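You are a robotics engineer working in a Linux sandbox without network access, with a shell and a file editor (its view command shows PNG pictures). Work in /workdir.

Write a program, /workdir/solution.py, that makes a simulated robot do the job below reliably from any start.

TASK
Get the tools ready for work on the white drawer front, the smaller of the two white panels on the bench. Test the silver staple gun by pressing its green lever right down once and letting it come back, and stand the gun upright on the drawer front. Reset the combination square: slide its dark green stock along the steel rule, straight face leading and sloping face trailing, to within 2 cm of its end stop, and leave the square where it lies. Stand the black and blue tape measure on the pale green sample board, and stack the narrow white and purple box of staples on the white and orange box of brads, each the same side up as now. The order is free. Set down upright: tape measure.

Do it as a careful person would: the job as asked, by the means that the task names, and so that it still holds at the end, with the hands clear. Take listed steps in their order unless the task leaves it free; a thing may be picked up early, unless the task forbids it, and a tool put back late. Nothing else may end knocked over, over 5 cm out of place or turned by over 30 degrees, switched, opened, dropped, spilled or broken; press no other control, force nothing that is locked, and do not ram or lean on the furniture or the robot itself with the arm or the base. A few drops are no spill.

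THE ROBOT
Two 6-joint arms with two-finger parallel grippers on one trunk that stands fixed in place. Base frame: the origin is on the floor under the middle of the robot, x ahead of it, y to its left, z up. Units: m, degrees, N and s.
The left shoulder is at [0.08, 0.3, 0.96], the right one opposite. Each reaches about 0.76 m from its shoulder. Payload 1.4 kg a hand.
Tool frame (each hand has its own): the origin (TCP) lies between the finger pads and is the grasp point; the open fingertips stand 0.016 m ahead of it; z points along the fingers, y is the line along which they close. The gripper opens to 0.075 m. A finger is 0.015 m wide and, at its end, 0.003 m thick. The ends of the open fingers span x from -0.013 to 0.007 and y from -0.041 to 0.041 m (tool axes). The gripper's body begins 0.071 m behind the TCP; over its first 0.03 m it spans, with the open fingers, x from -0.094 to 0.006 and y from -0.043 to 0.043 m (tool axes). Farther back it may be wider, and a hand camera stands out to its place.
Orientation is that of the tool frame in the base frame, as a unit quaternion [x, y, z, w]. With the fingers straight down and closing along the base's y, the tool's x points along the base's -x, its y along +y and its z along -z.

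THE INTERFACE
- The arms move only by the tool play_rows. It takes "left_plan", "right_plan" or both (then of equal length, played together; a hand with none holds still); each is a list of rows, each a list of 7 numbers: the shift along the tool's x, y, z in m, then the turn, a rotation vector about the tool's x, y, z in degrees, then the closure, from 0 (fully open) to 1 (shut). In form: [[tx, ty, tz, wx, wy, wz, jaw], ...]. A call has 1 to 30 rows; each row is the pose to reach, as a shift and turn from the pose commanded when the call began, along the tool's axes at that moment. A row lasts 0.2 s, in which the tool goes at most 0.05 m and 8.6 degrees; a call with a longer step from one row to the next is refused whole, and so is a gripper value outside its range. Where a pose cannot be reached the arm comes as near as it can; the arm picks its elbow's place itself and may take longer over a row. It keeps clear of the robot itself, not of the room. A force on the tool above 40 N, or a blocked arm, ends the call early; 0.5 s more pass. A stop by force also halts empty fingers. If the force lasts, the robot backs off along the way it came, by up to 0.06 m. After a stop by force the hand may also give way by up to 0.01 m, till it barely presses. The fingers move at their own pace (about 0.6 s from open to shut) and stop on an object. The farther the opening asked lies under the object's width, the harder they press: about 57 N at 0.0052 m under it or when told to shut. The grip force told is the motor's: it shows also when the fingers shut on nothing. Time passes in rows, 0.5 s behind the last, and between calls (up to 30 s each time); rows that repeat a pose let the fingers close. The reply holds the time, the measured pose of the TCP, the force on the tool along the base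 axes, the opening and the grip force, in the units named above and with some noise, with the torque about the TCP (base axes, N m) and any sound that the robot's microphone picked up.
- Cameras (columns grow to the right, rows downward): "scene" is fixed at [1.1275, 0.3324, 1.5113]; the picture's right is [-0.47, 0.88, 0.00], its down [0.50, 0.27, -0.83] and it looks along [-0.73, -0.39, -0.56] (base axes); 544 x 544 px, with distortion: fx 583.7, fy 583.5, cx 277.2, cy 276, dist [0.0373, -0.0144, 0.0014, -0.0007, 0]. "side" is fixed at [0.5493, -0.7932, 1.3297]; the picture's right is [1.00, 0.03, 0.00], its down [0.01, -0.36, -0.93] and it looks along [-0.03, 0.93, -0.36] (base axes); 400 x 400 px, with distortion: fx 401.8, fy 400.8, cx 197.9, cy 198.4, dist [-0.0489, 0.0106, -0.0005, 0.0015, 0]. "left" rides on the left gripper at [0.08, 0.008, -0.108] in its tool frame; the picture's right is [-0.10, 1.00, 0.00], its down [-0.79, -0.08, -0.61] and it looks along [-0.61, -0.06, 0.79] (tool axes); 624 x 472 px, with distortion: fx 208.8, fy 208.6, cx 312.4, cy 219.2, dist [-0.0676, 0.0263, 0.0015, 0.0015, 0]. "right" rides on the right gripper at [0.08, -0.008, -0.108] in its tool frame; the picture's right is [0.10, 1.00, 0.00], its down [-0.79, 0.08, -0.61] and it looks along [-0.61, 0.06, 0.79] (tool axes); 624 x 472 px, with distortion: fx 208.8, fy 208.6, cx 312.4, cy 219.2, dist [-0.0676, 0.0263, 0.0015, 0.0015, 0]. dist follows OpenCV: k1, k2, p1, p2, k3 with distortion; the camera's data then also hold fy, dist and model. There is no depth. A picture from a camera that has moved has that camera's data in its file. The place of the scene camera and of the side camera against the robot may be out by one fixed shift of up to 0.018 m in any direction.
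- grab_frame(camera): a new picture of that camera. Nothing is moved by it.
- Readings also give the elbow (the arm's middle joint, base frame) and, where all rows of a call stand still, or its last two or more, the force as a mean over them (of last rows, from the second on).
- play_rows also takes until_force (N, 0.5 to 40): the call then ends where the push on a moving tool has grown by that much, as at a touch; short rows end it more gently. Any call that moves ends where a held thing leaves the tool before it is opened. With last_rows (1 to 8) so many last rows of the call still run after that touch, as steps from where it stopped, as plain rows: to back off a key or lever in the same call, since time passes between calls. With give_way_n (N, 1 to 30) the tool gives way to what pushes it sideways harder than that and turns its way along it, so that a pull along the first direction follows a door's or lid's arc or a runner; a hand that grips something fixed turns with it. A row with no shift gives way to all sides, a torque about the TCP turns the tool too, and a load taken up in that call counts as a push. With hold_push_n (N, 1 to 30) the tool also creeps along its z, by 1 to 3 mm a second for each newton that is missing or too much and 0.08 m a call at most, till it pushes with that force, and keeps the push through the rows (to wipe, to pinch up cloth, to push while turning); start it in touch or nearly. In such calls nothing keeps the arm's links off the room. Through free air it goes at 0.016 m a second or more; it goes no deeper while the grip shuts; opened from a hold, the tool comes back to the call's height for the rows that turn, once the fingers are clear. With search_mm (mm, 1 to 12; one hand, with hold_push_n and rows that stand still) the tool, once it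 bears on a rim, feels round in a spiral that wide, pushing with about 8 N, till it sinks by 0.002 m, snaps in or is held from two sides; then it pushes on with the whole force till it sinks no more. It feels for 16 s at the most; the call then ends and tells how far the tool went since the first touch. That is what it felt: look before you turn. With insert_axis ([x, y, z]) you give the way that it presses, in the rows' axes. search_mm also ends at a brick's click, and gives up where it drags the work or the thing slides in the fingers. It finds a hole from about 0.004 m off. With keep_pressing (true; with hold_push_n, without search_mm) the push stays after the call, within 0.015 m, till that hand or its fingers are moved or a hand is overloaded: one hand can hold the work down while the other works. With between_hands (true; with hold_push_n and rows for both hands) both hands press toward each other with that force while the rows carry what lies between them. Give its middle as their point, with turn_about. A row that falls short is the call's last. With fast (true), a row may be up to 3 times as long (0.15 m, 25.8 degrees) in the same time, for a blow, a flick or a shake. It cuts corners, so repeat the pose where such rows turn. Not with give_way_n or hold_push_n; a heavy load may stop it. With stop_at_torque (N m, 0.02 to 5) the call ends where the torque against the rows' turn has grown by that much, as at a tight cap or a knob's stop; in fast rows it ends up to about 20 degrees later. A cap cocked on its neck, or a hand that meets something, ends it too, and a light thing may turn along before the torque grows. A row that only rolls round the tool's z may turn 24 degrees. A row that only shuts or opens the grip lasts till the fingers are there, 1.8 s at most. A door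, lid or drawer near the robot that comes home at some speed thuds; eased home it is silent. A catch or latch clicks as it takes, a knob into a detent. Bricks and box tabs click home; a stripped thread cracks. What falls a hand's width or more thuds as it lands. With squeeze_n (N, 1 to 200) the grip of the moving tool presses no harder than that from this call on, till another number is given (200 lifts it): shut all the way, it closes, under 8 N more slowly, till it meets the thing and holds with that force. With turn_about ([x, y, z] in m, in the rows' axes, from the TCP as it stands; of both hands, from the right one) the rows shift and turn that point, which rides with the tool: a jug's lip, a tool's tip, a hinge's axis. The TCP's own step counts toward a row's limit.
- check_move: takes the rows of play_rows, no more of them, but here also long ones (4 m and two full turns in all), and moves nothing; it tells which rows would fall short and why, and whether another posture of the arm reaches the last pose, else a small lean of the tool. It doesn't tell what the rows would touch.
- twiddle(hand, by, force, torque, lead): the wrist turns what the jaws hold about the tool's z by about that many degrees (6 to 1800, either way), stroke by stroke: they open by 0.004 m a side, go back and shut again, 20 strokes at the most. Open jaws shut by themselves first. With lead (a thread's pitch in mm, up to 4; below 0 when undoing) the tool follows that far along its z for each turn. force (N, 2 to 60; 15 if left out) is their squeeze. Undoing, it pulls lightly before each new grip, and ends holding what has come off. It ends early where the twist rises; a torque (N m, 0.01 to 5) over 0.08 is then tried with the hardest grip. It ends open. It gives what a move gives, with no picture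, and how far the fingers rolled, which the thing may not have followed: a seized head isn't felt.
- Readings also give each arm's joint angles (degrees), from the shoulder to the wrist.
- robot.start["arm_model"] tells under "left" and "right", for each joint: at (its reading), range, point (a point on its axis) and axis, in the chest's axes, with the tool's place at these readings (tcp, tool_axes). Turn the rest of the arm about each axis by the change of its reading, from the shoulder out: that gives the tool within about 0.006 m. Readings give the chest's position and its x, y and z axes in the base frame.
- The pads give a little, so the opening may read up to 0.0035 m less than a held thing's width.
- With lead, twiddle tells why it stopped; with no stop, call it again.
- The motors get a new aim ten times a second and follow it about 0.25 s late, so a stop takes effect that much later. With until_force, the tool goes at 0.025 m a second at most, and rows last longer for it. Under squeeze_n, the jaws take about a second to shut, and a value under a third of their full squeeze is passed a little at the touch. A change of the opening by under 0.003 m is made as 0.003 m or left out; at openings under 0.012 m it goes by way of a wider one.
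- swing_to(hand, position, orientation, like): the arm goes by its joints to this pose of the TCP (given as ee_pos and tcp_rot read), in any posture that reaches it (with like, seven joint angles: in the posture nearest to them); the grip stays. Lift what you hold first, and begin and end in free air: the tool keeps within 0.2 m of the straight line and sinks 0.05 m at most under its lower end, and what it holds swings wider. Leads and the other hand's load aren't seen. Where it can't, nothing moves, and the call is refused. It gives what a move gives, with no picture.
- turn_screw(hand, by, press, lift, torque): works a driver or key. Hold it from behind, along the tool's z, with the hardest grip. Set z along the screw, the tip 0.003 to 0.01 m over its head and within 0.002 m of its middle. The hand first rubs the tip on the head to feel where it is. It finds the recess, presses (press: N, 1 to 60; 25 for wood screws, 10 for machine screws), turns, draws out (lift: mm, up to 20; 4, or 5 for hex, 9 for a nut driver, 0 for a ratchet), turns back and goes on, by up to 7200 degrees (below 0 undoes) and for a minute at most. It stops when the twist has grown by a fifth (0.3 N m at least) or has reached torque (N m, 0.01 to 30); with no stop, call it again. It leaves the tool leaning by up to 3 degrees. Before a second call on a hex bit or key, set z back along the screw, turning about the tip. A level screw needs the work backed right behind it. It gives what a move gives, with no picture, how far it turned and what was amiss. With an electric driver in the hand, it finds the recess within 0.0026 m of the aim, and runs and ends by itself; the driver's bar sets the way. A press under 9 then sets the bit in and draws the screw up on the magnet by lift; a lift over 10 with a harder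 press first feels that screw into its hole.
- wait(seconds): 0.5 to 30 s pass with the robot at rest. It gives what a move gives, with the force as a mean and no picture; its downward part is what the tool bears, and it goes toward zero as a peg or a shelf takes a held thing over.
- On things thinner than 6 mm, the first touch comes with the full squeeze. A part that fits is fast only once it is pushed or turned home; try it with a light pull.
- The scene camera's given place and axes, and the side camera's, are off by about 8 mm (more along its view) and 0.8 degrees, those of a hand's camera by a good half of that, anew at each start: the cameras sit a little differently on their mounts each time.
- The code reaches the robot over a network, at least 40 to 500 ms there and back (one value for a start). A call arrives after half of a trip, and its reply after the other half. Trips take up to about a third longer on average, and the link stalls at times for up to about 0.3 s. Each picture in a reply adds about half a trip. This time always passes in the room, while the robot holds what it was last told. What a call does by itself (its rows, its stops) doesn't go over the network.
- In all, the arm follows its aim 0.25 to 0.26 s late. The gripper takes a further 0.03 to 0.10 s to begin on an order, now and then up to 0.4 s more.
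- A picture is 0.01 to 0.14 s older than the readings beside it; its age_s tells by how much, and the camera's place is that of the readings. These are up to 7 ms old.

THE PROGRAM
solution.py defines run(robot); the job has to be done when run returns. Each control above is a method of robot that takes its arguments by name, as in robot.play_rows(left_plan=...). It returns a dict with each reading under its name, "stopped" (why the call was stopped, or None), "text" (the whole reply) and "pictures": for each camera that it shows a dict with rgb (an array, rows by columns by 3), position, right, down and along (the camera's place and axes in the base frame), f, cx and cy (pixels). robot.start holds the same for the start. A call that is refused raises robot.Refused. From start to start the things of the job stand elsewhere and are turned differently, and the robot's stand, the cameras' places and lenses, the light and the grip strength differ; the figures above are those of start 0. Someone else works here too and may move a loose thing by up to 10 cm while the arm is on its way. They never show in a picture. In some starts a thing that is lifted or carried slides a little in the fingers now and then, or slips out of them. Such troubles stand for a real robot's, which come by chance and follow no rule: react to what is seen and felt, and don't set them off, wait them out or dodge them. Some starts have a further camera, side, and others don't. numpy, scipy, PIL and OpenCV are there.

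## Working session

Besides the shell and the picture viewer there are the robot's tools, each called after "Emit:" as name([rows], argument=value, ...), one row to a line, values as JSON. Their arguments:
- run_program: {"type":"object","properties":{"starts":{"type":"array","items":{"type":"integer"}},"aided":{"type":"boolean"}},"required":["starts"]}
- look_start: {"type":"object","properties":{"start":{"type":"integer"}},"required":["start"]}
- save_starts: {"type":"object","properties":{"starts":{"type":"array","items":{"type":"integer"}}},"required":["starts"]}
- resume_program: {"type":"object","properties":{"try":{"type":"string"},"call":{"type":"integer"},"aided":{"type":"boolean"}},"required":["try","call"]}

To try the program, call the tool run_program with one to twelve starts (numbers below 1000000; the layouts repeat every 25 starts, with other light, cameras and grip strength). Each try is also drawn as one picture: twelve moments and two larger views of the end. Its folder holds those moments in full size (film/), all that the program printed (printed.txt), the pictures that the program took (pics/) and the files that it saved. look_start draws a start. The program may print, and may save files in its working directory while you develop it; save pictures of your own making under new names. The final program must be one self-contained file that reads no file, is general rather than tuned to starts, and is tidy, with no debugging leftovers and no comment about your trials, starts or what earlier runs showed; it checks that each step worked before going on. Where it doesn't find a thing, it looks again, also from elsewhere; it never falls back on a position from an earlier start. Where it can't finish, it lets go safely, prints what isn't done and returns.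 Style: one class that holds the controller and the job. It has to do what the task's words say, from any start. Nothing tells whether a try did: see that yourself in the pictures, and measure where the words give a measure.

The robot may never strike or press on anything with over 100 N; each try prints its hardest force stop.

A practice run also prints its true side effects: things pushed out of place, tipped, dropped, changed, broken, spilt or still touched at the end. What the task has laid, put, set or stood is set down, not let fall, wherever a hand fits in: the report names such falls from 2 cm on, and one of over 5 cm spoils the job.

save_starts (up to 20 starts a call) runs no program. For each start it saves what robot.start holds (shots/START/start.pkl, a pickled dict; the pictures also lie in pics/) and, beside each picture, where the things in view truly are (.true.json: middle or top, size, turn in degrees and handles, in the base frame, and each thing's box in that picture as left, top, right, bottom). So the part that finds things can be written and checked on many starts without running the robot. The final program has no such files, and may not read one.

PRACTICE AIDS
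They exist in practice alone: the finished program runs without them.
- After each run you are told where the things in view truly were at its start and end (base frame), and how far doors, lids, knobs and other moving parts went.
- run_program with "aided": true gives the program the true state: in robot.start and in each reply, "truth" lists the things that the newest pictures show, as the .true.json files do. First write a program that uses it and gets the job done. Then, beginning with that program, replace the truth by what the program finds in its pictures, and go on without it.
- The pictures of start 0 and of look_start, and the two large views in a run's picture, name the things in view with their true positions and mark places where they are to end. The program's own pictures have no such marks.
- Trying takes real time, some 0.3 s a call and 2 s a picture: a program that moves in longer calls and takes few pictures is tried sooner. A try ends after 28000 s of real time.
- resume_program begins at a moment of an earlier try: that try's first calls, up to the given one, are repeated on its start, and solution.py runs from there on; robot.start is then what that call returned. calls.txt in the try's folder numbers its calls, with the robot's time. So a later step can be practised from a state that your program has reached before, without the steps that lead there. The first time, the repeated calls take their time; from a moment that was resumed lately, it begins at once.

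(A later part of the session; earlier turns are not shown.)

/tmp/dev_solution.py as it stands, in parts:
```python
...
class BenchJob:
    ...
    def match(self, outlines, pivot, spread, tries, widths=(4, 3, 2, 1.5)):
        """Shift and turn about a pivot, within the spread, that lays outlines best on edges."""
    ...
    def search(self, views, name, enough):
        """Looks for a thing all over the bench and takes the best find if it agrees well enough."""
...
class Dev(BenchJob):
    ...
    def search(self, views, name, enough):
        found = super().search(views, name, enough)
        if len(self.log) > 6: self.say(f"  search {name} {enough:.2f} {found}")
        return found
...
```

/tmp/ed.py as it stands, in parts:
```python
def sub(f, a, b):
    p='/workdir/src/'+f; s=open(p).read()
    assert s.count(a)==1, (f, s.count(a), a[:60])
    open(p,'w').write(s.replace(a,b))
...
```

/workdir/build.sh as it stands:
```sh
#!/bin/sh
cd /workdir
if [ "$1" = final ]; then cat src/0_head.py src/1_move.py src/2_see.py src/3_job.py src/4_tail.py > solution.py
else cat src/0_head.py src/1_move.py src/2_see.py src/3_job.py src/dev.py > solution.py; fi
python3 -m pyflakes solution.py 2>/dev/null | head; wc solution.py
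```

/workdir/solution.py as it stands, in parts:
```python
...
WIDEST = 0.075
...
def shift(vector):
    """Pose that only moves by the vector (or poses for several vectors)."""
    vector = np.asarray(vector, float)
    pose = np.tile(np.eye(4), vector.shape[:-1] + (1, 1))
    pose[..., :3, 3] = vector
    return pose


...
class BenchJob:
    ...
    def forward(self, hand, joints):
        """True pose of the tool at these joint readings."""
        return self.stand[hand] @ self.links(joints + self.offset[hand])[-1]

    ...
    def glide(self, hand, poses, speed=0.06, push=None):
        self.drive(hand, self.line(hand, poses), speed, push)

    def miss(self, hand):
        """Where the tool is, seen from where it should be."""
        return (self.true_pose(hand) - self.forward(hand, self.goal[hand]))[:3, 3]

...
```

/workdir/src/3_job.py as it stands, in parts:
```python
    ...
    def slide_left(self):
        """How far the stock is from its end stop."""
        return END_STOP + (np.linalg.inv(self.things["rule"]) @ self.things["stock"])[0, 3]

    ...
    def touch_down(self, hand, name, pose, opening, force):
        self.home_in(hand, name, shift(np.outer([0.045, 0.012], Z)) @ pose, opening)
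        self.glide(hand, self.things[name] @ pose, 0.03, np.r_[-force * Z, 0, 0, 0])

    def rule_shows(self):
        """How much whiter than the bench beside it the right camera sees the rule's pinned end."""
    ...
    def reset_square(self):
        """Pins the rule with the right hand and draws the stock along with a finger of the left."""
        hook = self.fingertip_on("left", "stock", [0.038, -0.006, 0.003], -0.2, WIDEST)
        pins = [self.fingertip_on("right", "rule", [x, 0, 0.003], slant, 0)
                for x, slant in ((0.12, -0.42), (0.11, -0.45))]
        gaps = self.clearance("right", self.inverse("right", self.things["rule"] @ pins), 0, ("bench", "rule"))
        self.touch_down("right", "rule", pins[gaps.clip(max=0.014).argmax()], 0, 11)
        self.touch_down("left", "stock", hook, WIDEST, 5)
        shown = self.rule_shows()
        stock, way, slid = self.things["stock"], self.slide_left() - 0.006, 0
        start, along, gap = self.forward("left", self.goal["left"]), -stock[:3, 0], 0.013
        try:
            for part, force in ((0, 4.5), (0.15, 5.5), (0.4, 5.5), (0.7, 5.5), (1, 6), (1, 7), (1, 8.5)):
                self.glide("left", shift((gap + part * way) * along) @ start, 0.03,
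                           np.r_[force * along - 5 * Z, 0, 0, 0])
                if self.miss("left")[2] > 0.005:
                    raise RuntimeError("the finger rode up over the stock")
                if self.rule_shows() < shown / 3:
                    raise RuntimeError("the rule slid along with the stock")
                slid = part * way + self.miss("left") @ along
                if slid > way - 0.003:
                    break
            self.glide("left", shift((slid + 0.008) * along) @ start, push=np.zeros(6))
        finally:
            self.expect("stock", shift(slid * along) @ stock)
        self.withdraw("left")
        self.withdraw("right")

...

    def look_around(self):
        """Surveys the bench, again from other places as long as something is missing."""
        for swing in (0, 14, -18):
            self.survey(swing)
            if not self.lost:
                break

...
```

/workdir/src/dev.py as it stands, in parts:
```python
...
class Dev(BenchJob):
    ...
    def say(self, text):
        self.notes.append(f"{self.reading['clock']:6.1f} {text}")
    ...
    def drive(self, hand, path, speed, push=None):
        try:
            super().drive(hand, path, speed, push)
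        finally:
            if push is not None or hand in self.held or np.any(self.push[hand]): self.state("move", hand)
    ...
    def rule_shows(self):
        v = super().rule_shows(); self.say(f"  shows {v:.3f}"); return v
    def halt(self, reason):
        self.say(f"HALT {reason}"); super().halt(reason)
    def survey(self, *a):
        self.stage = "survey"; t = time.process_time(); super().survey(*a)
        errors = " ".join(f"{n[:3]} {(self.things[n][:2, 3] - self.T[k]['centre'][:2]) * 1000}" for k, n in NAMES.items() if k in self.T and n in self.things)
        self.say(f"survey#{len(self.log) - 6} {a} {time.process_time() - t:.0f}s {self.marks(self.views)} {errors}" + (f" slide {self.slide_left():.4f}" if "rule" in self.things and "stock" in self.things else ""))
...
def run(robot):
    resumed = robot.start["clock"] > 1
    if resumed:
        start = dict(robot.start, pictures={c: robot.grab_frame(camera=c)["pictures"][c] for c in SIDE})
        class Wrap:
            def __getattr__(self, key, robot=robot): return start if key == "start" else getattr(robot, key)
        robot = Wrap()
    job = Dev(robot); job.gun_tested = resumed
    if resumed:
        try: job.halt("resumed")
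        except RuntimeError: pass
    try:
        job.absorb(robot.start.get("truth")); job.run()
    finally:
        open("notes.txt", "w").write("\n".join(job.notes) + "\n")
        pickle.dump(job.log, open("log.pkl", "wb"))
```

```bash
cd /workdir; sh build.sh; ls runs/043_start164 runs/044_start164 runs/046_start164; cat runs/042_start164/printed.txt; sed -n 185,300p runs/042_start164/calls.txt | cut -c1-120 | head -70
```

```text
 1446  9377 79927 solution.py
runs/043_start164:
calls.txt
film
film.png
pics
printed.txt
solution.py

runs/044_start164:
calls.txt
film
film.png
pics
printed.txt
solution.py

runs/046_start164:
calls.txt
film
film.png
pics
printed.txt
solution.py
Trying to stack the staples on the brads: the staples slid down in the fingers.
The tools are ready.
185 349.6 s play_rows
186 351.3 s play_rows
187 353.0 s play_rows
188 354.3 s play_rows
189 356.8 s play_rows
190 359.5 s play_rows
191 364.7 s play_rows
192 366.8 s play_rows
193 366.9 s grab_frame
194 369.0 s play_rows
195 369.2 s grab_frame
196 371.0 s play_rows
197 371.1 s grab_frame
198 374.4 s play_rows
199 376.5 s play_rows
200 376.7 s grab_frame
201 378.7 s play_rows
202 378.9 s grab_frame
203 380.7 s play_rows
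204 380.9 s grab_frame
205 383.9 s play_rows
206 390.3 s play_rows
207 390.4 s grab_frame
208 392.9 s play_rows
209 393.1 s grab_frame
210 395.8 s play_rows
211 399.5 s play_rows
212 399.9 s grab_frame
213 402.1 s play_rows
214 405.4 s play_rows
215 405.6 s grab_frame
216 407.1 s play_rows
217 410.5 s play_rows
218 412.4 s play_rows
219 412.5 s grab_frame
220 414.8 s play_rows
221 415.0 s grab_frame
222 417.0 s play_rows
223 417.1 s grab_frame
224 419.4 s play_rows
225 419.6 s grab_frame
226 421.8 s play_rows
227 422.0 s grab_frame
228 424.0 s play_rows
229 424.1 s grab_frame
230 425.5 s play_rows
231 425.7 s grab_frame
232 427.9 s play_rows
233 430.4 s play_rows
234 433.5 s play_rows
235 435.8 s play_rows
236 438.3 s play_rows
237 442.0 s play_rows
238 444.1 s play_rows
239 444.3 s grab_frame
240 446.3 s play_rows
241 446.4 s grab_frame
242 448.2 s play_rows
243 448.4 s grab_frame
244 451.6 s play_rows
245 453.7 s play_rows
246 453.9 s grab_frame
247 455.9 s play_rows
248 456.1 s grab_frame
249 457.9 s play_rows
250 458.1 s grab_frame
251 461.1 s play_rows
252 467.7 s play_rows
253 467.9 s grab_frame
254 469.9 s play_rows
```

Emit:
resume_program(try="042_start164", call=191, aided=true)

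```text
start 164: the program ran to its end; ended at 575 s after 123 calls; force stops 0; side effects: none; picture: runs/047_start164/film.png
truly, at the start (base frame, m): staple gun lever middle [0.53, -0.175, 0.985], turned to -0.0 degrees (shut 0.0, open 18.0); staple gun middle [0.53, -0.15, 0.942], turned -90.0 degrees; drawer front middle [0.717, -0.008, 0.889], turned -83.0 degrees; tape measure middle [0.423, -0.11, 0.913], turned 85.0 degrees; painted sample board middle [0.53, -0.185, 0.886], turned -90.0 degrees; square stock middle [0.559, 0.091, 0.888], slid to 0.08 (shut 0.0, open 0.18); staple box middle [0.442, 0.096, 0.892], turned -68.0 degrees; brad box middle [0.43, -0.21, 0.895], turned -90.0 degrees; combination square middle [0.52, 0.08, 0.881], turned -90.0 degrees; lamp lead connector middle [0.675, -0.345, 0.884], turned -90.0 degrees; lamp lead middle [0.68, -0.405, 0.883]; lamp lead splice middle [0.68, -0.48, 0.883], turned -90.0 degrees
truly, at the end (base frame, m): staple gun lever middle [0.723, -0.082, 0.984], turned to -0.0 degrees (shut 0.0, open 18.0); staple gun middle [0.72, -0.058, 0.941], turned -83.0 degrees; drawer front middle [0.718, -0.008, 0.889], turned -84.0 degrees; tape measure middle [0.529, -0.184, 0.925], turned 75.0 degrees; painted sample board middle [0.53, -0.184, 0.886], turned -90.0 degrees; square stock middle [0.56, 0.17, 0.888], slid to 0.0018 (shut 0.0, open 0.18); staple box middle [0.429, -0.212, 0.922], turned -59.0 degrees; brad box middle [0.43, -0.21, 0.895], turned -90.0 degrees; combination square middle [0.521, 0.081, 0.881], turned -90.0 degrees; lamp lead connector middle [0.675, -0.345, 0.884], turned -90.0 degrees; impact driver direction switch middle [0.744, -0.386, 1.122],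 turned to -24.0 degrees (shut -24.0, open 24.0); lamp lead middle [0.68, -0.405, 0.883]
truly, parts that move: staple gun lever turns from 0 (shut) to 18 (open) degrees: -0 at the start, -0 to 18 on the way, -0 at the end; square stock slides from 0 (shut) to 180 (open) mm: 80 at the start, 1.8 to 80 on the way, 1.8 at the end; impact driver battery left release key turns from 0 (shut) to 8 (open) degrees: -0 at the start, -0 to -0 on the way, -0 at the end; fourth hinge screw slides from 0 (shut) to 12 (open) mm: 12 at the start, 12 to 12 on the way, 12 at the end; third hinge screw slides from 0 (shut) to 12 (open) mm: 0 at the start, 0 to 0 on the way, 0 at the end; impact driver direction switch turns from -24 (shut) to 24 (open) degrees: -24 at the start, -24 to -24 on the way, -24 at the end; impact driver trigger slides from 0 (shut) to 8 (open) mm: -0 at the start, -0 to -0 on the way, -0 at the end; impact driver chuck turns from 0 (shut) to 360 (open) degrees: 0 at the start, 0 to 0 on the way, 0 at the end
Not done: stack the staples on the brads.
```

```bash
cd /workdir; sh build.sh final; cut -c1-260 runs/047_start164/notes.txt
```

```text
 1342  8670 73101 solution.py
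 364.7 HALT resumed
 394.4 survey#0 (0,) 9s gun 0.92 sto 0.87 fro 0.99 tap 0.84 boa 0.91 rul 0.87 {'brads', 'staples'} gun [ 2.4 -6.1] boa [-0.3 -5.3] fro [-1.8 -6.1] rul [ 1.  -4.4] tap [-1.4 -5.6] slide 0.0808
 423.9   search staples 0.50 False
 423.9   search brads 0.50 False
 423.9   search staples 0.50 False
 423.9   search brads 0.50 False
 423.9 survey#6 (14,) 5s gun 0.93 sto 0.82 fro 1.00 tap 0.86 boa 0.85 rul 0.87 {'brads', 'staples'} gun [ 3.1 -5.9] boa [-0.  -5.5] fro [-1.2 -6.3] rul [ 1.2 -4.5] tap [-0.9 -5.1] slide 0.0804
 446.9   search staples 0.50 False
 446.9   search brads 0.50 False
 446.9   search staples 0.50 False
 446.9   search brads 0.50 False
 446.9 survey#12 (-18,) 4s gun 0.96 sto 0.89 fro 0.99 tap 0.82 boa 0.93 rul 0.87 {'brads', 'staples'} gun [ 2.5 -5. ] boa [ 0.1 -5.2] fro [-0.8 -6. ] rul [ 1.4 -4.8] tap [-2.  -5.1] slide 0.0810
 446.9 reset_square
 455.2   look#18 rule step [-1.   0.3 -0.9] [ 0.  -0.1  0.4] at [125.9   1.7  59.9] | sto 0.80 fro 0.99 tap 0.67 boa 1.00 rul 0.88 {'brads', 'staples'}
 464.1   look#19 rule step [-1.8 -0.2 -1.1] [0.  0.  0.2] at [123.5   2.8  31.3] | sto 0.79 fro 0.99 tap 0.66 boa 0.99 rul 0.87 {'brads', 'staples'}
 468.1   move r z 16.3 F [ -0.  -0. -11.] err [-4.8 -6.2 -2.2] defl [ 0.  -3.  -2.2 -0.4  2.3  0.7] Fz 11.5 w 0.0 [0.559, 0.091, 0.888] 0.08 t [0.52, 0.08, 0.881]
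 471.8   look#20 stock step [ 1.  -0.2  0.8] [0.  0.1 0.1] at [ 6.4 -9.3 71.9] | sto 0.78 fro 1.00 rul 0.99 {'brads', 'staples'}
 477.5   look#21 stock step [ 1.1 -0.5 -0.3] [ 0. -0. -0.] at [  4.8 -10.6  37.3] | sto 0.72 fro 0.95 rul 1.00 {'brads', 'staples'}
 479.7   move l z 25.1 F [-0. -0. -5.] err [-3.3  0.8 -0.7] defl [-0.  -1.2 -1.2  0.3  0.3 -0.1] Fz 5.3 w 0.075 [0.559, 0.091, 0.888] 0.08 t [0.52, 0.08, 0.881]
 479.7   shows 0.388
 482.1   move l z 23.4 F [ 0.1  4.5 -5. ] err [-6.2  0.1 -2.4] defl [-1.6 -1.1 -1.6 -2.2 -3.7 -1. ] Fz 3.7 w 0.075 [0.559, 0.091, 0.888] 0.0795 t [0.52, 0.08, 0.881]
 482.1   shows 0.395
 484.3   move l z 22.5 F [ 0.1  5.5 -5. ] err [-9.   4.1 -3.3] defl [-1.6 -1.3 -1.2 -2.1 -4.6 -1.1] Fz 5.3 w 0.075 [0.559, 0.106, 0.888] 0.0645 t [0.52, 0.08, 0.881]
 484.3   shows 0.398
 486.7   move l z 22.8 F [ 0.1  5.5 -5. ] err [-9.4  3.6 -3. ] defl [-1.8 -1.2 -1.3 -1.8 -4.3 -1.1] Fz 6.4 w 0.075 [0.56, 0.124, 0.888] 0.0466 t [0.521, 0.081, 0.881]
 486.7   shows 0.392
 489.0   move l z 22.9 F [ 0.1  5.5 -5. ] err [-9.4  1.9 -2.9] defl [-2.1 -1.  -1.6 -1.5 -4.  -1.2] Fz 5.6 w 0.075 [0.56, 0.145, 0.888] 0.0266 t [0.521, 0.081, 0.881]
 489.0   shows 0.412
 491.2   move l z 22.9 F [ 0.1  6.  -5. ] err [-10.2   4.7  -2.9] defl [-1.8 -1.1 -1.5 -1.2 -4.8 -1. ] Fz 4.9 w 0.075 [0.56, 0.169, 0.888] 0.0018 t [0.521, 0.081, 0.881]
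 491.2   shows 0.424
 493.3   move l z 24.1 F [0. 0. 0.] err [-9.1  1.3 -1.7] defl [ 0.   0.3  0.3  1.8 -0.6  0.5] Fz -0.2 w 0.075 [0.56, 0.17, 0.888] 0.0018 t [0.521, 0.081, 0.881]
 501.2   move r z 24.4 F [0. 0. 0.] err [ 1.3 -1.9  5.9] defl [-0.1  0.7 -0.6  0.8 -0.1 -0.4] Fz 1.1 w 0.0 [0.56, 0.17, 0.888] 0.0018 t [0.521, 0.081, 0.881]
 526.3   search staples 0.50 False
 526.3   search brads 0.50 False
 526.3   search staples 0.50 False
 526.3   search brads 0.50 False
 526.3 survey#28 (0,) 5s gun 0.94 sto 0.92 fro 0.99 tap 0.86 boa 0.91 rul 0.87 {'brads', 'staples'} gun [ 2.2 -5.1] boa [ 0.5 -5.7] fro [-0.9 -6.6] rul [ 0.9 -5.7] tap [-0.6 -5.6] slide 0.0020
 551.8   search staples 0.50 False
 551.8   search brads 0.50 False
 551.8   search staples 0.50 False
 551.8   search brads 0.50 False
 551.8 survey#34 (14,) 5s gun 0.93 sto 0.87 fro 0.99 tap 0.87 boa 0.85 rul 0.85 {'brads', 'staples'} gun [ 2.5 -5.4] boa [ 0.4 -5.9] fro [-0.7 -6.5] rul [ 0.9 -5.7] tap [-0.5 -5.4] slide 0.0020
 574.9   search staples 0.50 False
 574.9   search brads 0.50 False
 574.9   search staples 0.50 False
 574.9   search brads 0.50 False
 574.9 survey#40 (-18,) 4s gun 0.95 sto 0.95 fro 0.99 tap 0.79 boa 0.93 rul 0.86 {'brads', 'staples'} gun [ 2.5 -4.7] boa [ 0.5 -5.7] fro [-0.5 -6.4] rul [ 1.  -5.9] tap [-1.5 -5.7] slide 0.0021
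```

View /workdir/runs/047_start164/film.png

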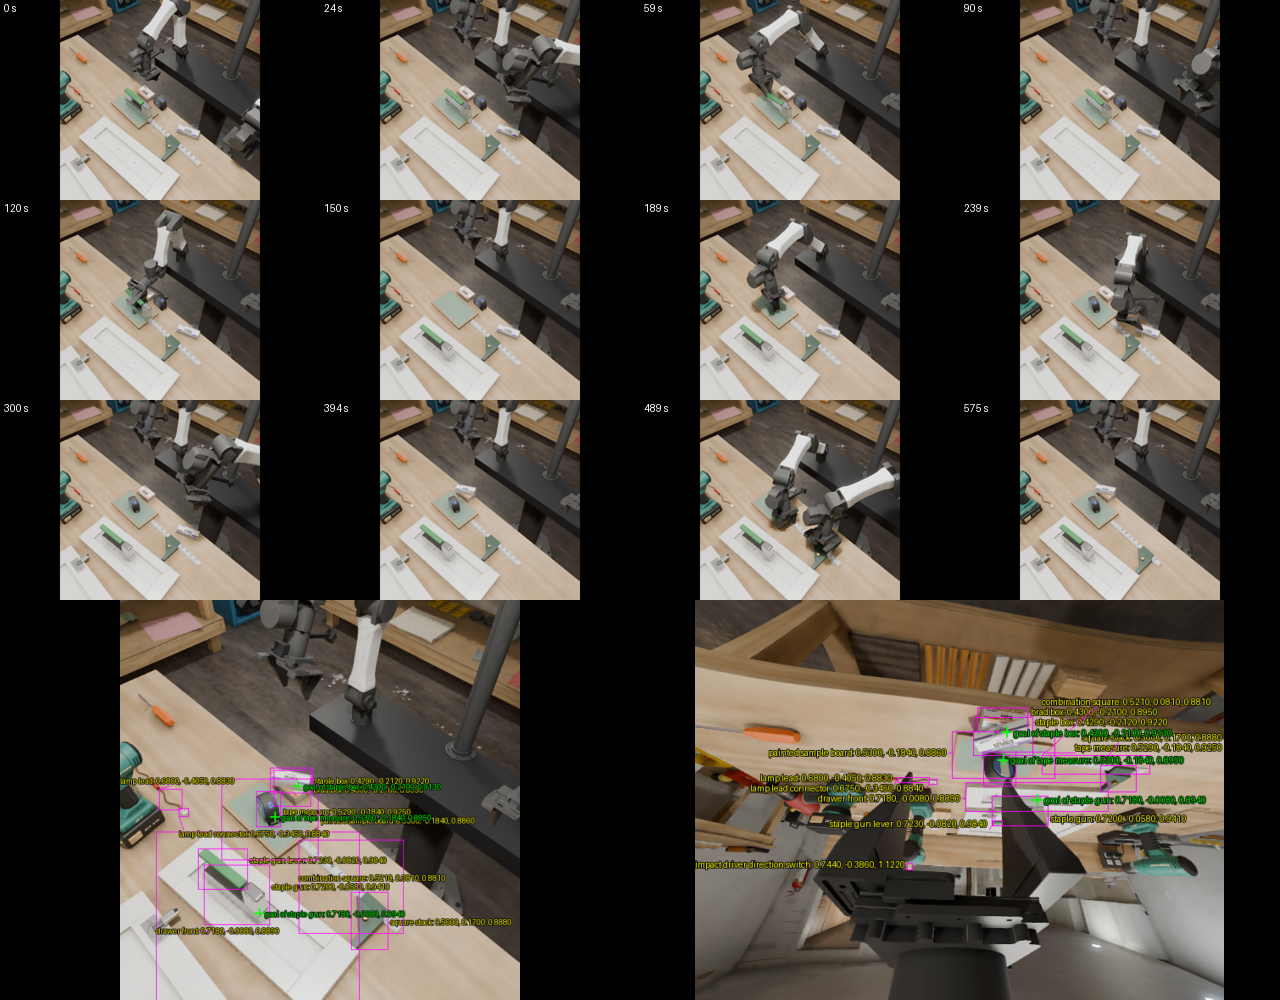

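```bash
cd /workdir; cat dev/grabs.py; cat dev/probe4.py; ls runs/042_start164/pics | tail -40 | tr '\n' ' '; for r in 043 044 045 046; do echo == $r; cat runs/${r}_start164/printed.txt | cut -c1-250 | head -30; done
```

```text
import json,glob,os,sys
d='/workdir/runs/'+sys.argv[1]; lo,hi=int(sys.argv[2]),int(sys.argv[3])
calls=[l.split() for l in open(d+'/calls.txt')]
pics=[p for p in sorted(glob.glob(d+'/pics/*.png')) if not os.path.basename(p).startswith('000')]
it=iter(pics); out=[]
for c in calls:
    if c[-1]=='grab_frame':
        p=next(it); j=json.load(open(p[:-3]+'json')); s=f"{c[0]}:{os.path.basename(p)[:-4]}@z{j['position'][2]:.2f}"
    else: s=f"{c[0]}:{c[1]}{c[-1][0]}"
    if lo<=int(c[0])<=hi: out.append(s)
print(' '.join(out))
def run(robot):
    s = robot.start
    print([l for l in s["text"].splitlines() if l.startswith(("clock", "left_ee", "left_wrist", "right_ee", "right_wrist", "heard", "stopped"))])
    r = robot.grab_frame(camera="scene")
    print([(t["name"], t["centre"], t.get("yaw"), t.get("now")) for t in r.get("truth") or [] if "square" in t["name"]])
288_left.json 288_left.png 290_left.json 290_left.png 294_right.json 294_right.png 297_right.json 297_right.png 301_left.json 301_left.png 304_left.json 304_left.png 306_right.json 306_right.png 308_right.json 308_right.png 311_right.json 311_right.png 313_right.json 313_right.png 315_right.json 315_right.png 317_right.json 317_right.png 319_right.json 319_right.png 321_right.json 321_right.png 330_right.json 330_right.png 332_right.json 332_right.png 334_right.json 334_right.png 337_left.json 337_left.png 339_left.json 339_left.png 341_left.json 341_left.png == 043
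['clock: 488.5', 'left_ee_pos: [0.5123, 0.1444, 0.9084]', 'left_wrist_force: [5.4, -2.2, 6.9]', 'right_ee_pos: [0.518, -0.0403, 0.8962]', 'right_wrist_force: [0.4, 0.1, 10.1]']
[('square stock', [0.559, 0.161, 0.888], None, 0.0212), ('combination square', [0.52, 0.092, 0.881], -90.0, None)]
== 044
['clock: 497.3', 'left_ee_pos: [0.5126, 0.1611, 0.9066]', 'left_wrist_force: [3.1, -8.5, 5.6]', 'right_ee_pos: [0.518, -0.0397, 0.8962]', 'right_wrist_force: [0.1, 0.1, 9.7]']
[('square stock', [0.559, 0.163, 0.888], None, 0.02), ('combination square', [0.52, 0.092, 0.881], -90.0, None)]
== 045
['clock: 500.4', 'left_ee_pos: [0.5111, 0.1708, 0.9072]', 'left_wrist_force: [2.8, -8.3, 5.6]', 'right_ee_pos: [0.5183, -0.0345, 0.8962]', 'right_wrist_force: [-0.9, 0.8, 8.3]']
[('square stock', [0.558, 0.173, 0.888], None, 0.0173), ('combination square', [0.519, 0.099, 0.881], -90.0, None)]
== 046
['clock: 502.8', 'left_ee_pos: [0.5131, 0.1645, 0.9086]', 'left_wrist_force: [-7.0, 3.8, -0.5]', 'right_ee_pos: [0.5183, -0.0345, 0.8961]', 'right_wrist_force: [-1.2, 0.2, 9.0]']
[('square stock', [0.558, 0.173, 0.888], None, 0.0169), ('combination square', [0.519, 0.099, 0.881], -89.0, None)]
```

```bash
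cd /workdir; python3 dev/grabs.py 042_start164 204 292; cat dev/mont.py | head -30
```

```text
204:241_left@z1.16 205:383.9p 206:390.3p 207:244_right@z1.02 208:392.9p 209:246_right@z0.99 210:395.8p 211:399.5p 212:250_left@z1.02 213:402.1p 214:405.4p 215:253_left@z0.99 216:407.1p 217:410.5p 218:412.4p 219:257_right@z0.98 220:414.8p 221:259_right@z0.98 222:417.0p 223:262_right@z0.98 224:419.4p 225:264_right@z0.98 226:421.8p 227:266_right@z0.98 228:424.0p 229:268_right@z0.98 230:425.5p 231:270_right@z0.98 232:427.9p 233:430.4p 234:433.5p 235:435.8p 236:438.3p 237:442.0p 238:444.1p 239:279_right@z1.20 240:446.3p 241:281_right@z1.14 242:448.2p 243:283_right@z1.16 244:451.6p 245:453.7p 246:286_left@z1.20 247:455.9p 248:288_left@z1.14 249:457.9p 250:290_left@z1.16 251:461.1p 252:467.7p 253:294_right@z1.01 254:469.9p 255:473.3p 256:297_right@z0.99 257:475.0p 258:477.3p 259:480.6p 260:301_left@z1.03 261:482.9p 262:486.2p 263:304_left@z1.00 264:488.5p 265:306_right@z0.98 266:490.7p 267:308_right@z0.98 268:492.3p 269:311_right@z0.98 270:494.0p 271:313_right@z0.98 272:495.7p 273:315_right@z0.98 274:497.3p 275:317_right@z0.98 276:498.8p 277:319_right@z0.98 278:500.4p 279:321_right@z0.98 280:502.8p 281:505.7p 282:509.0p 283:511.3p 284:513.8p 285:517.5p 286:519.5p 287:330_right@z1.20 288:521.8p 289:332_right@z1.14 290:523.8p 291:334_right@z1.16 292:527.1p
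import sys,cv2,numpy as np
out=sys.argv[1];cols=int(sys.argv[2]);sc=float(sys.argv[3]);ims=[]
for f in sys.argv[4:]:
    im=cv2.imread(f);im=cv2.resize(im,None,fx=sc,fy=sc,interpolation=cv2.INTER_CUBIC if sc>1 else cv2.INTER_AREA);cv2.putText(im,'/'.join(f.split('/')[-3::2]),(3,14),0,0.45,(0,255,255),1);ims.append(im)
H=max(i.shape[0] for i in ims);W=max(i.shape[1] for i in ims)
ims=[cv2.copyMakeBorder(i,0,H-i.shape[0],0,W-i.shape[1],0) for i in ims]
while len(ims)%cols: ims.append(ims[0]*0)
cv2.imwrite(out,np.vstack([np.hstack(ims[i:i+cols]) for i in range(0,len(ims),cols)]))
```

```bash
cd /workdir; P=runs/042_start164/pics; python3 dev/mont.py view/a.png 3 0.8 $P/250_left.png $P/253_left.png $P/257_right.png $P/259_right.png $P/262_right.png $P/264_right.png $P/266_right.png $P/268_right.png $P/270_right.png; python3 dev/mont.py view/b.png 3 0.8 $P/301_left.png $P/304_left.png $P/306_right.png $P/308_right.png $P/313_right.png $P/321_right.png
```

```text
(no output)
```

View /workdir/view/a.png

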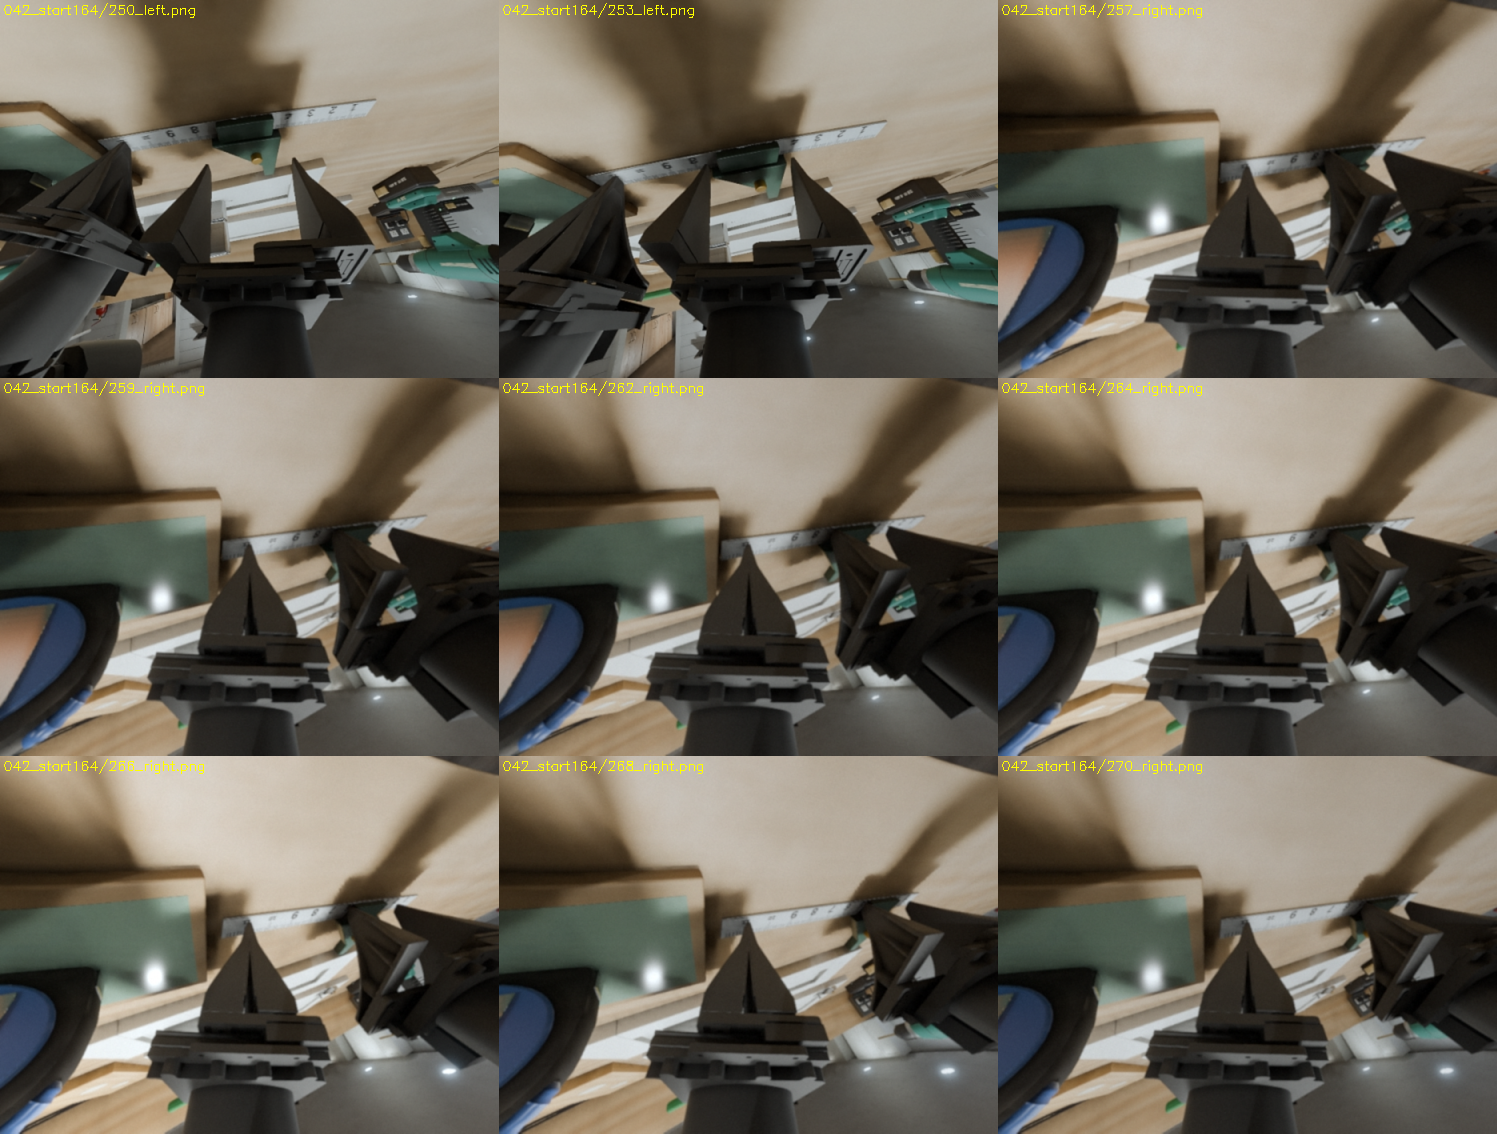

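```bash
cd /workdir; cat > dev/sq.py <<'E'
import glob,re,sys
for f in sorted(glob.glob('/workdir/runs/*/notes.txt')):
    run=f.split('/')[-2]
    if int(run[:3])<int(sys.argv[1]): continue
    L=open(f).read().splitlines()
    idx=[i for i,l in enumerate(L) if l.split()[1:2]==['reset_square']]
    for i in idx:
        rows=[]
        for l in L[i+1:]:
            if 'survey#' in l: break
            m=re.search(r'move l z ([\d.]+) F \[(.*?)\] err \[(.*?)\].*? w [\d.]+ (.*)',l)
            if m: rows.append((float(m[1]),[float(v) for v in m[2].split()],[float(v) for v in m[3].split()],m[4]))
        if len(rows)<3: continue
        def tr(s):
            m=re.match(r'\[(.*?)\] ([-\d.]+) t \[(.*?)\]',s)
            return (float(m[2]),[float(v) for v in m[3].split(',')]) if m else None
        a,b=tr(rows[0][3]),tr(rows[-1][3])
        t=f"{a[0]*1000:.0f}->{b[0]*1000:.1f} rule {1000*(b[1][0]-a[1][0]):.0f},{1000*(b[1][1]-a[1][1]):.0f}" if a and b else ''
        print(run,f"n{len(rows)-2} dz",' '.join(f"{r[0]-rows[0][0]:.1f}" for r in rows[1:-1]),'| ex',' '.join(f"{r[2][0]:.0f}" for r in rows[:-1]),'| ey',' '.join(f"{r[2][1]:.0f}" for r in rows[1:-1]),'|',t)
E
python3 dev/sq.py 19
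```

```text
021_start28 n3 dz 0.1 -8.0 -7.6 | ex -0 -1 -5 -5 | ey -12 6 -2 | 80->51.1 rule 0,0
021_start28 n4 dz -0.3 -0.1 -0.3 -0.3 | ex -1 -1 -1 -1 -2 | ey -11 -10 -1 -4 | 51->24.8 rule 0,0
021_start28 n4 dz -0.6 -0.5 -0.1 -0.2 | ex -1 -1 -1 -0 -1 | ey -10 -7 -0 -2 | 25->17.5 rule 0,0
021_start28 n4 dz 0.0 -0.1 0.0 0.1 | ex -2 -1 -2 -1 -2 | ey -5 -2 -1 -3 | 18->16.1 rule 0,0
023_start41 n4 dz -2.2 -2.3 -2.2 -1.7 | ex -4 -7 -9 -9 -9 | ey 1 1 4 6 | 80->0.0 rule 1,1
023_start53 n3 dz -0.6 0.0 7.4 | ex -2 -0 1 6 | ey 1 3 4 | 80->25.0 rule 0,0
023_start53 n4 dz -0.7 -0.8 -1.3 0.2 | ex -2 -2 -1 -0 1 | ey -0 -4 -9 2 | 25->3.9 rule 0,0
023_start54 n4 dz -1.5 -1.3 -0.5 -0.9 | ex -4 -5 -4 -4 -4 | ey 0 4 8 4 | 80->1.5 rule 1,1
023_start57 n2 dz -0.6 8.1 | ex -3 0 5 | ey -0 7 | 80->65.7 rule 0,0
023_start57 n4 dz -0.4 2.5 3.7 3.3 | ex -2 -1 3 5 5 | ey -1 -1 1 2 | 66->2.7 rule -1,1
023_start59 n4 dz 0.0 0.7 0.9 0.2 | ex -1 -1 1 0 0 | ey 0 0 1 3 | 80->3.1 rule 0,0
023_start61 n4 dz -1.7 -1.5 -0.9 -0.8 | ex -4 -6 -5 -5 -5 | ey -1 2 4 6 | 80->0.0 rule 2,1
023_start67 n2 dz 1.2 8.2 | ex -1 -0 3 | ey 0 6 | 80->66.8 rule 0,0
023_start67 n4 dz -0.2 3.7 4.2 4.2 | ex -1 -2 0 1 0 | ey 0 -0 -0 0 | 67->6.3 rule 0,1
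023_start68 n4 dz -0.4 3.2 4.1 1.4 | ex -2 -1 4 3 2 | ey -0 -2 -1 3 | 80->3.1 rule 0,0
025_start100 n4 dz 0.8 1.7 2.0 2.1 | ex -2 -1 -1 -2 -2 | ey 8 14 15 14 | 80->79.8 rule 2,92
025_start100 n4 dz 0.6 0.1 0.3 -0.5 | ex -1 -0 1 -0 -0 | ey 2 2 -1 -1 | 80->9.2 rule 0,0
025_start101 n5 dz -0.3 -0.8 -1.2 -0.9 -1.4 | ex -2 -2 -2 -1 -1 -2 | ey 1 0 -6 -4 -2 | 80->9.9 rule 0,1
025_start102 n4 dz -0.4 0.0 0.6 0.4 | ex -4 -3 -2 -3 -3 | ey 10 13 13 13 | 80->79.8 rule 4,88
025_start102 n4 dz 0.4 -0.1 -0.3 -0.3 | ex -2 -1 0 0 0 | ey 0 -1 -3 -1 | 80->9.4 rule 0,1
025_start106 n4 dz -1.1 -1.1 -0.7 -0.4 | ex -4 -5 -4 -5 -5 | ey 14 10 11 13 | 80->79.6 rule 4,90
025_start106 n4 dz 0.0 -0.3 -0.2 -0.3 | ex -2 -1 -1 0 0 | ey 0 -0 -1 -1 | 80->8.4 rule 0,0
025_start108 n4 dz 0.1 -0.8 -1.0 -0.6 | ex -2 -1 -1 0 1 | ey 1 1 -4 -1 | 80->7.6 rule 1,2
025_start110 n4 dz -0.1 -0.8 -0.2 0.0 | ex -3 -2 -0 -1 -2 | ey 1 0 -1 1 | 80->5.6 rule 0,1
025_start112 n4 dz -0.1 -0.6 -0.9 -0.5 | ex -3 -2 -0 1 1 | ey 1 1 -3 -1 | 80->9.2 rule 0,1
025_start113 n4 dz -0.7 -1.4 -1.5 -1.1 | ex -3 -2 0 0 -0 | ey 1 2 -3 -0 | 80->5.7 rule 0,1
025_start114 n4 dz 0.2 0.9 1.1 1.0 | ex -3 -1 -0 -3 -5 | ey 6 8 10 9 | 80->79.7 rule -3,85
025_start114 n4 dz -0.1 0.0 0.1 0.8 | ex -2 -2 -1 -2 -2 | ey 0 2 0 2 | 80->5.7 rule 0,0
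025_start115 n4 dz 0.0 0.8 1.4 1.8 | ex -2 -1 -2 -1 0 | ey 4 12 12 14 | 80->79.7 rule 4,90
025_start115 n5 dz 0.1 -0.9 -1.2 -1.2 -1.2 | ex -2 -1 0 2 2 2 | ey 0 -1 -6 -3 -2 | 80->12.5 rule 0,2
025_start119 n4 dz -0.6 -0.6 0.1 0.1 | ex -1 2 2 2 2 | ey 1 4 6 6 | 80->0.0 rule 0,1
025_start120 n4 dz -1.8 -2.1 -1.9 -1.8 | ex -5 -6 -6 -5 -4 | ey 2 -1 -1 1 | 80->6.6 rule 1,1
026_start100 n5 dz -3.5 -3.6 -6.2 -5.8 -5.7 | ex 7 1 -1 -8 -9 -9 | ey 1 0 3 5 6 | 80->0.0 rule 0,0
028_start113 n5 dz -0.7 -2.2 -1.8 -1.8 -1.4 | ex -2 -1 -1 0 0 1 | ey -1 -9 -5 -5 -1 | 80->8.1 rule 0,1
029_start121 n5 dz -0.6 -1.6 -1.4 -1.2 -0.7 | ex -2 -1 -1 0 2 3 | ey -1 -9 -3 -3 0 | 80->7.0 rule 0,1
029_start122 n5 dz -0.6 -1.6 -2.4 -2.2 -1.8 | ex -3 -4 -4 -7 -7 -8 | ey -0 -8 -2 -0 3 | 80->3.3 rule 1,1
029_start123 n5 dz -1.7 -2.2 -1.8 -1.4 -1.5 | ex -4 -8 -9 -8 -8 -8 | ey 0 4 5 7 6 | 80->0.0 rule 1,1
029_start124 n5 dz -0.6 -1.7 -1.3 -1.3 -1.3 | ex -4 -2 -1 0 1 1 | ey 1 -8 -3 -3 -1 | 80->9.9 rule 0,1
029_start125 n5 dz 0.0 -1.3 -0.8 -0.3 -0.3 | ex -2 -1 -1 -1 -1 -0 | ey 1 -7 -2 1 3 | 80->3.9 rule 0,1
029_start127 n5 dz -2.3 -2.1 -1.8 -1.6 -1.8 | ex -4 -8 -8 -8 -8 -8 | ey 2 6 5 7 6 | 80->0.0 rule 1,1
029_start131 n5 dz -0.3 -1.4 -0.9 -1.3 -0.5 | ex -3 -2 -2 -0 1 2 | ey 0 -7 -2 -3 2 | 80->4.8 rule 0,1
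029_start134 n5 dz -0.6 -1.6 -1.4 -1.4 -0.6 | ex -2 -1 -2 -1 -0 -0 | ey -0 -9 -2 -1 4 | 80->1.8 rule 0,1
029_start139 n5 dz -1.4 -3.7 -3.0 -2.9 -2.6 | ex -4 -6 -9 -9 -9 -10 | ey -0 -5 2 -2 2 | 80->4.3 rule 1,1
029_start140 n5 dz -1.2 -1.8 -1.9 -1.7 -1.3 | ex -2 -2 -1 -0 1 2 | ey 0 -9 -5 -5 -0 | 80->7.2 rule 0,1
029_start141 n5 dz -2.0 -2.0 -1.6 -1.6 -1.5 | ex -5 -9 -10 -9 -9 -9 | ey 0 4 4 4 7 | 80->0.0 rule 1,0
029_start143 n5 dz -0.7 0.0 -1.0 -0.3 0.1 | ex -3 -2 -0 1 -0 -1 | ey -0 2 1 -0 6 | 80->0.0 rule 1,1
031_start125 n5 dz -0.2 -1.4 -0.8 -0.8 -0.8 | ex -3 -2 -2 -1 -1 -0 | ey 0 -8 -3 -0 2 | 80->5.2 rule 0,1
047_start164 n5 dz -1.7 -2.6 -2.3 -2.2 -2.2 | ex -3 -6 -9 -9 -9 -10 | ey 0 4 4 2 5 | 80->1.8 rule 1,1
```

```bash
cd /workdir/dev; cat ed.py; python3 - <<'E'
from ed import *
sub('3_job.py','''        self.touch_down("left", "stock", hook, WIDEST, 5)
        shown = self.rule_shows()
        stock, way, slid = self.things["stock"], self.slide_left() - 0.006, 0
        start, along, gap = self.forward("left", self.goal["left"]), -stock[:3, 0], 0.013
        try:
            for part, force in ((0, 4.5), (0.15, 5.5), (0.4, 5.5), (0.7, 5.5), (1, 6), (1, 7), (1, 8.5)):
                self.glide("left", shift((gap + part * way) * along) @ start, 0.03,
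                           np.r_[force * along - 5 * Z, 0, 0, 0])
''','''        self.touch_down("left", "stock", hook, WIDEST, 5)
        stock, way, slid, dragged = self.things["stock"], self.slide_left() - 0.006, 0, 0
        start, along, gap = self.forward("left", self.goal["left"]), -stock[:3, 0], 0.013
        self.drive("right", self.goal["right"], 0.03, self.push["right"] - np.r_[BRACE * along, 0, 0, 0])
        shown, pinned = self.rule_shows(), self.miss("right")
        try:
            for part, force in ((0, 4.5), (0.15, 5.5), (0.4, 5.5), (0.7, 5.5), (1, 6), (1, 7), (1, 8.5)):
                self.glide("left", shift((gap + dragged + part * way) * along) @ start, 0.03,
                           np.r_[force * along - 5 * Z, 0, 0, 0])
''')
sub('3_job.py','''                slid = part * way + self.miss("left") @ along
                if slid > way - 0.003:
''','''                slid = dragged + part * way + self.miss("left") @ along
                dragged = (self.miss("right") - pinned) @ along
                if slid - dragged > way - 0.003:
''')
sub('3_job.py','[0.038, -0.006, 0.003]','[0.038, HOOK, 0.003]')
sub('dev.py','''v = super().rule_shows(); self.say(f"  shows {v:.3f}"); return v''','''v = super().rule_shows(); self.say(f"  shows {v:.3f} pin {self.miss('right') * 1000} F {self.reading['right_wrist_force']} L {self.reading['left_wrist_force']}"); return v''')
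sub('dev.py','''    def halt(self, reason):''','''    def look_around(self):
        if self.quick: self.survey(0)
        else: super().look_around()
    def halt(self, reason):''')
sub('dev.py','job.gun_tested = resumed','job.gun_tested = job.quick = resumed')
E
cd /workdir; sh build.sh; printf '\nHOOK, BRACE = -0.001, 0\n' >> solution.py
```

```text
def sub(f, a, b):
    p='/workdir/src/'+f; s=open(p).read()
    assert s.count(a)==1, (f, s.count(a), a[:60])
    open(p,'w').write(s.replace(a,b))
def between(f, a, b, new):
    p='/workdir/src/'+f; s=open(p).read()
    i=s.index(a); j=s.index(b,i+1)
    open(p,'w').write(s[:i]+new+s[j:])
 1451  9422 80385 solution.py
```

Emit:
resume_program(try="042_start164", call=191, aided=true)

```text
start 164: the program ran to its end; ended at 479 s after 69 calls; force stops 0; side effects: none; picture: runs/048_start164/film.png
truly, at the start (base frame, m): staple gun lever middle [0.53, -0.175, 0.985], turned to -0.0 degrees (shut 0.0, open 18.0); staple gun middle [0.53, -0.15, 0.942], turned -90.0 degrees; drawer front middle [0.717, -0.008, 0.889], turned -83.0 degrees; tape measure middle [0.423, -0.11, 0.913], turned 85.0 degrees; painted sample board middle [0.53, -0.185, 0.886], turned -90.0 degrees; square stock middle [0.559, 0.091, 0.888], slid to 0.08 (shut 0.0, open 0.18); staple box middle [0.442, 0.096, 0.892], turned -68.0 degrees; brad box middle [0.43, -0.21, 0.895], turned -90.0 degrees; combination square middle [0.52, 0.08, 0.881], turned -90.0 degrees; lamp lead connector middle [0.675, -0.345, 0.884], turned -90.0 degrees; lamp lead middle [0.68, -0.405, 0.883]; lamp lead splice middle [0.68, -0.48, 0.883], turned -90.0 degrees
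truly, at the end (base frame, m): staple gun lever middle [0.723, -0.083, 0.984], turned to -0.0 degrees (shut 0.0, open 18.0); staple gun middle [0.72, -0.058, 0.941], turned -83.0 degrees; drawer front middle [0.717, -0.008, 0.889], turned -84.0 degrees; tape measure middle [0.529, -0.184, 0.925], turned 75.0 degrees; painted sample board middle [0.53, -0.184, 0.886], turned -90.0 degrees; square stock middle [0.558, 0.161, 0.888], slid to 0.0115 (shut 0.0, open 0.18); staple box middle [0.429, -0.212, 0.922], turned -59.0 degrees; brad box middle [0.43, -0.21, 0.895], turned -90.0 degrees; combination square middle [0.52, 0.082, 0.881], turned -90.0 degrees; lamp lead connector middle [0.675, -0.345, 0.884], turned -90.0 degrees; impact driver direction switch middle [0.744, -0.386, 1.122], turned to -24.0 degrees (shut -24.0, open 24.0); lamp lead middle [0.68, -0.405, 0.883]
truly, parts that move: staple gun lever turns from 0 (shut) to 18 (open) degrees: -0 at the start, -0 to -0 on the way, -0 at the end; square stock slides from 0 (shut) to 180 (open) mm: 80 at the start, 11.5 to 80 on the way, 11.5 at the end; impact driver direction switch turns from -24 (shut) to 24 (open) degrees: -24 at the start, -24 to -24 on the way, -24 at the end; impact driver trigger slides from 0 (shut) to 8 (open) mm: -0 at the start, -0 to -0 on the way, -0 at the end; third hinge screw slides from 0 (shut) to 12 (open) mm: 0 at the start, 0 to 0 on the way, 0 at the end; fourth hinge screw slides from 0 (shut) to 12 (open) mm: 12 at the start, 12 to 12 on the way, 12 at the end; impact driver battery left release key turns from 0 (shut) to 8 (open) degrees: -0 at the start, -0 to -0 on the way, -0 at the end; cordless drill battery right release key turns from 0 (shut) to 8 (open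) degrees: -0 at the start, -0 to -0 on the way, -0 at the end
Not done: stack the staples on the brads.
```

```bash
cd /workdir; grep -v "search\|look#" runs/048_start164/notes.txt | cut -c1-230
```

```text
 364.7 HALT resumed
 394.4 survey#0 (0,) 9s sto 0.87 fro 0.99 gun 0.91 sta 0.19 tap 0.85 boa 0.91 rul 0.88 {'staples', 'brads'} gun [ 3.3 -4.7] boa [ 0.5 -4.4] fro [-1.  -4.9] rul [ 1.6 -3.4] tap [-0.6 -4.6] sta [ 12.9 -49.8] slide 0.0809
 394.4 reset_square
 420.5   move r z 17.1 F [ -0.  -0. -11.] err [-3.5 -4.5 -1.4] defl [ 0.  -3.5 -2.5 -0.7  3.2  0.7] Fz 12.0 w 0.0 [0.559, 0.091, 0.888] 0.08 t [0.52, 0.08, 0.881]
 428.8   move l z 25.8 F [-0. -0. -5.] err [-3.4  0.4  0.2] defl [ 0.1 -1.7 -0.4 -0.4  0.7  0. ] Fz 6.0 w 0.075 [0.559, 0.091, 0.888] 0.08 t [0.52, 0.08, 0.881]
 430.1   move r z 16.9 F [ -0.  -0. -11.] err [-3.5 -4.3 -1.5] defl [-0.  -3.5 -2.3 -0.9  3.3  0.7] Fz 11.4 w 0.0 [0.559, 0.091, 0.888] 0.08 t [0.52, 0.08, 0.881]
 430.1   shows 0.386 pin [-3.5 -4.3 -1.5] F [2.2, 1.2, 11.4] L [4.7, -3.5, 7.0]
 432.6   move l z 25.4 F [ 0.1  4.5 -5. ] err [-1.9  0.8 -0.3] defl [-1.4 -1.6 -1.  -3.6 -3.1 -1.2] Fz 3.5 w 0.075 [0.559, 0.091, 0.888] 0.08 t [0.52, 0.08, 0.881]
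 432.6   shows 0.384 pin [-3.4 -4.1 -1.4] F [3.6, 1.3, 11.5] L [1.8, -6.5, 3.5]
 434.8   move l z 23.9 F [ 0.1  5.5 -5. ] err [-2.4 -8.7 -1.7] defl [-2.3 -1.3 -1.5 -4.6 -5.2 -2.1] Fz 4.4 w 0.075 [0.559, 0.091, 0.888] 0.0799 t [0.52, 0.08, 0.881]
 434.8   shows 0.387 pin [-3.4 -4.1 -1.4] F [3.2, 0.2, 10.7] L [2.9, -9.2, 4.4]
 437.1   move l z 23.9 F [ 0.1  5.5 -5. ] err [-0.5 -4.  -1.8] defl [-1.7 -1.2 -1.6 -4.3 -5.5 -2. ] Fz 5.8 w 0.075 [0.559, 0.115, 0.888] 0.0568 t [0.52, 0.081, 0.881]
 437.1   shows 0.395 pin [-3.3 -3.7 -1.4] F [3.6, 2.6, 10.0] L [4.7, -6.9, 5.8]
 439.5   move l z 23.7 F [ 0.1  5.5 -5. ] err [ 0.4 -4.2 -1.9] defl [-1.7 -1.2 -1.4 -4.4 -5.4 -2. ] Fz 4.5 w 0.075 [0.56, 0.137, 0.888] 0.0345 t [0.521, 0.081, 0.881]
 439.5   shows 0.421 pin [-3.2 -3.2 -1.4] F [2.3, 0.8, 11.3] L [4.2, -5.8, 4.5]
 441.7   move l z 24.3 F [ 0.1  6.  -5. ] err [ 0.5 -3.3 -1.4] defl [-1.9 -1.3 -1.3 -4.5 -5.5 -2.1] Fz 5.6 w 0.075 [0.558, 0.161, 0.888] 0.0118 t [0.52, 0.082, 0.881]
 441.7   shows 0.413 pin [-3.  -2.9 -1.4] F [2.2, 1.0, 9.2] L [4.4, -7.0, 5.6]
 443.2   move l z 23.9 F [ 0.1  7.  -5. ] err [ 0.  -2.6 -1.8] defl [-2.2 -1.4 -1.2 -5.  -6.5 -2.2] Fz 3.0 w 0.075 [0.558, 0.161, 0.888] 0.0116 t [0.52, 0.082, 0.881]
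 443.2   shows 0.411 pin [-3.  -2.8 -1.4] F [0.4, 0.5, 10.8] L [-1.2, -5.5, 3.0]
 445.6   move l z 26.2 F [0. 0. 0.] err [ 1.2 -1.5  0.6] defl [ 0.2 -0.5  0.1 -0.3 -0.7  0.2] Fz 0.8 w 0.075 [0.558, 0.161, 0.888] 0.0115 t [0.52, 0.082, 0.881]
 453.5   move r z 20.3 F [0. 0. 0.] err [-0.6 -0.8  1.9] defl [ 0.1  0.5 -0.6  0.7  0.  -0. ] Fz -1.6 w 0.0 [0.558, 0.161, 0.888] 0.0115 t [0.52, 0.082, 0.881]
 479.0 survey#17 (0,) 5s sto 0.90 fro 0.99 gun 0.93 sta 0.17 tap 0.85 boa 0.91 rul 0.87 {'staples', 'brads'} gun [ 3.5 -3.1] boa [ 2.7 -3.7] fro [ 0.5 -4.1] rul [ 2.4 -4.6] tap [ 1.6 -3.8] sta [ 12.9 -49.8] slide 0.0104
```

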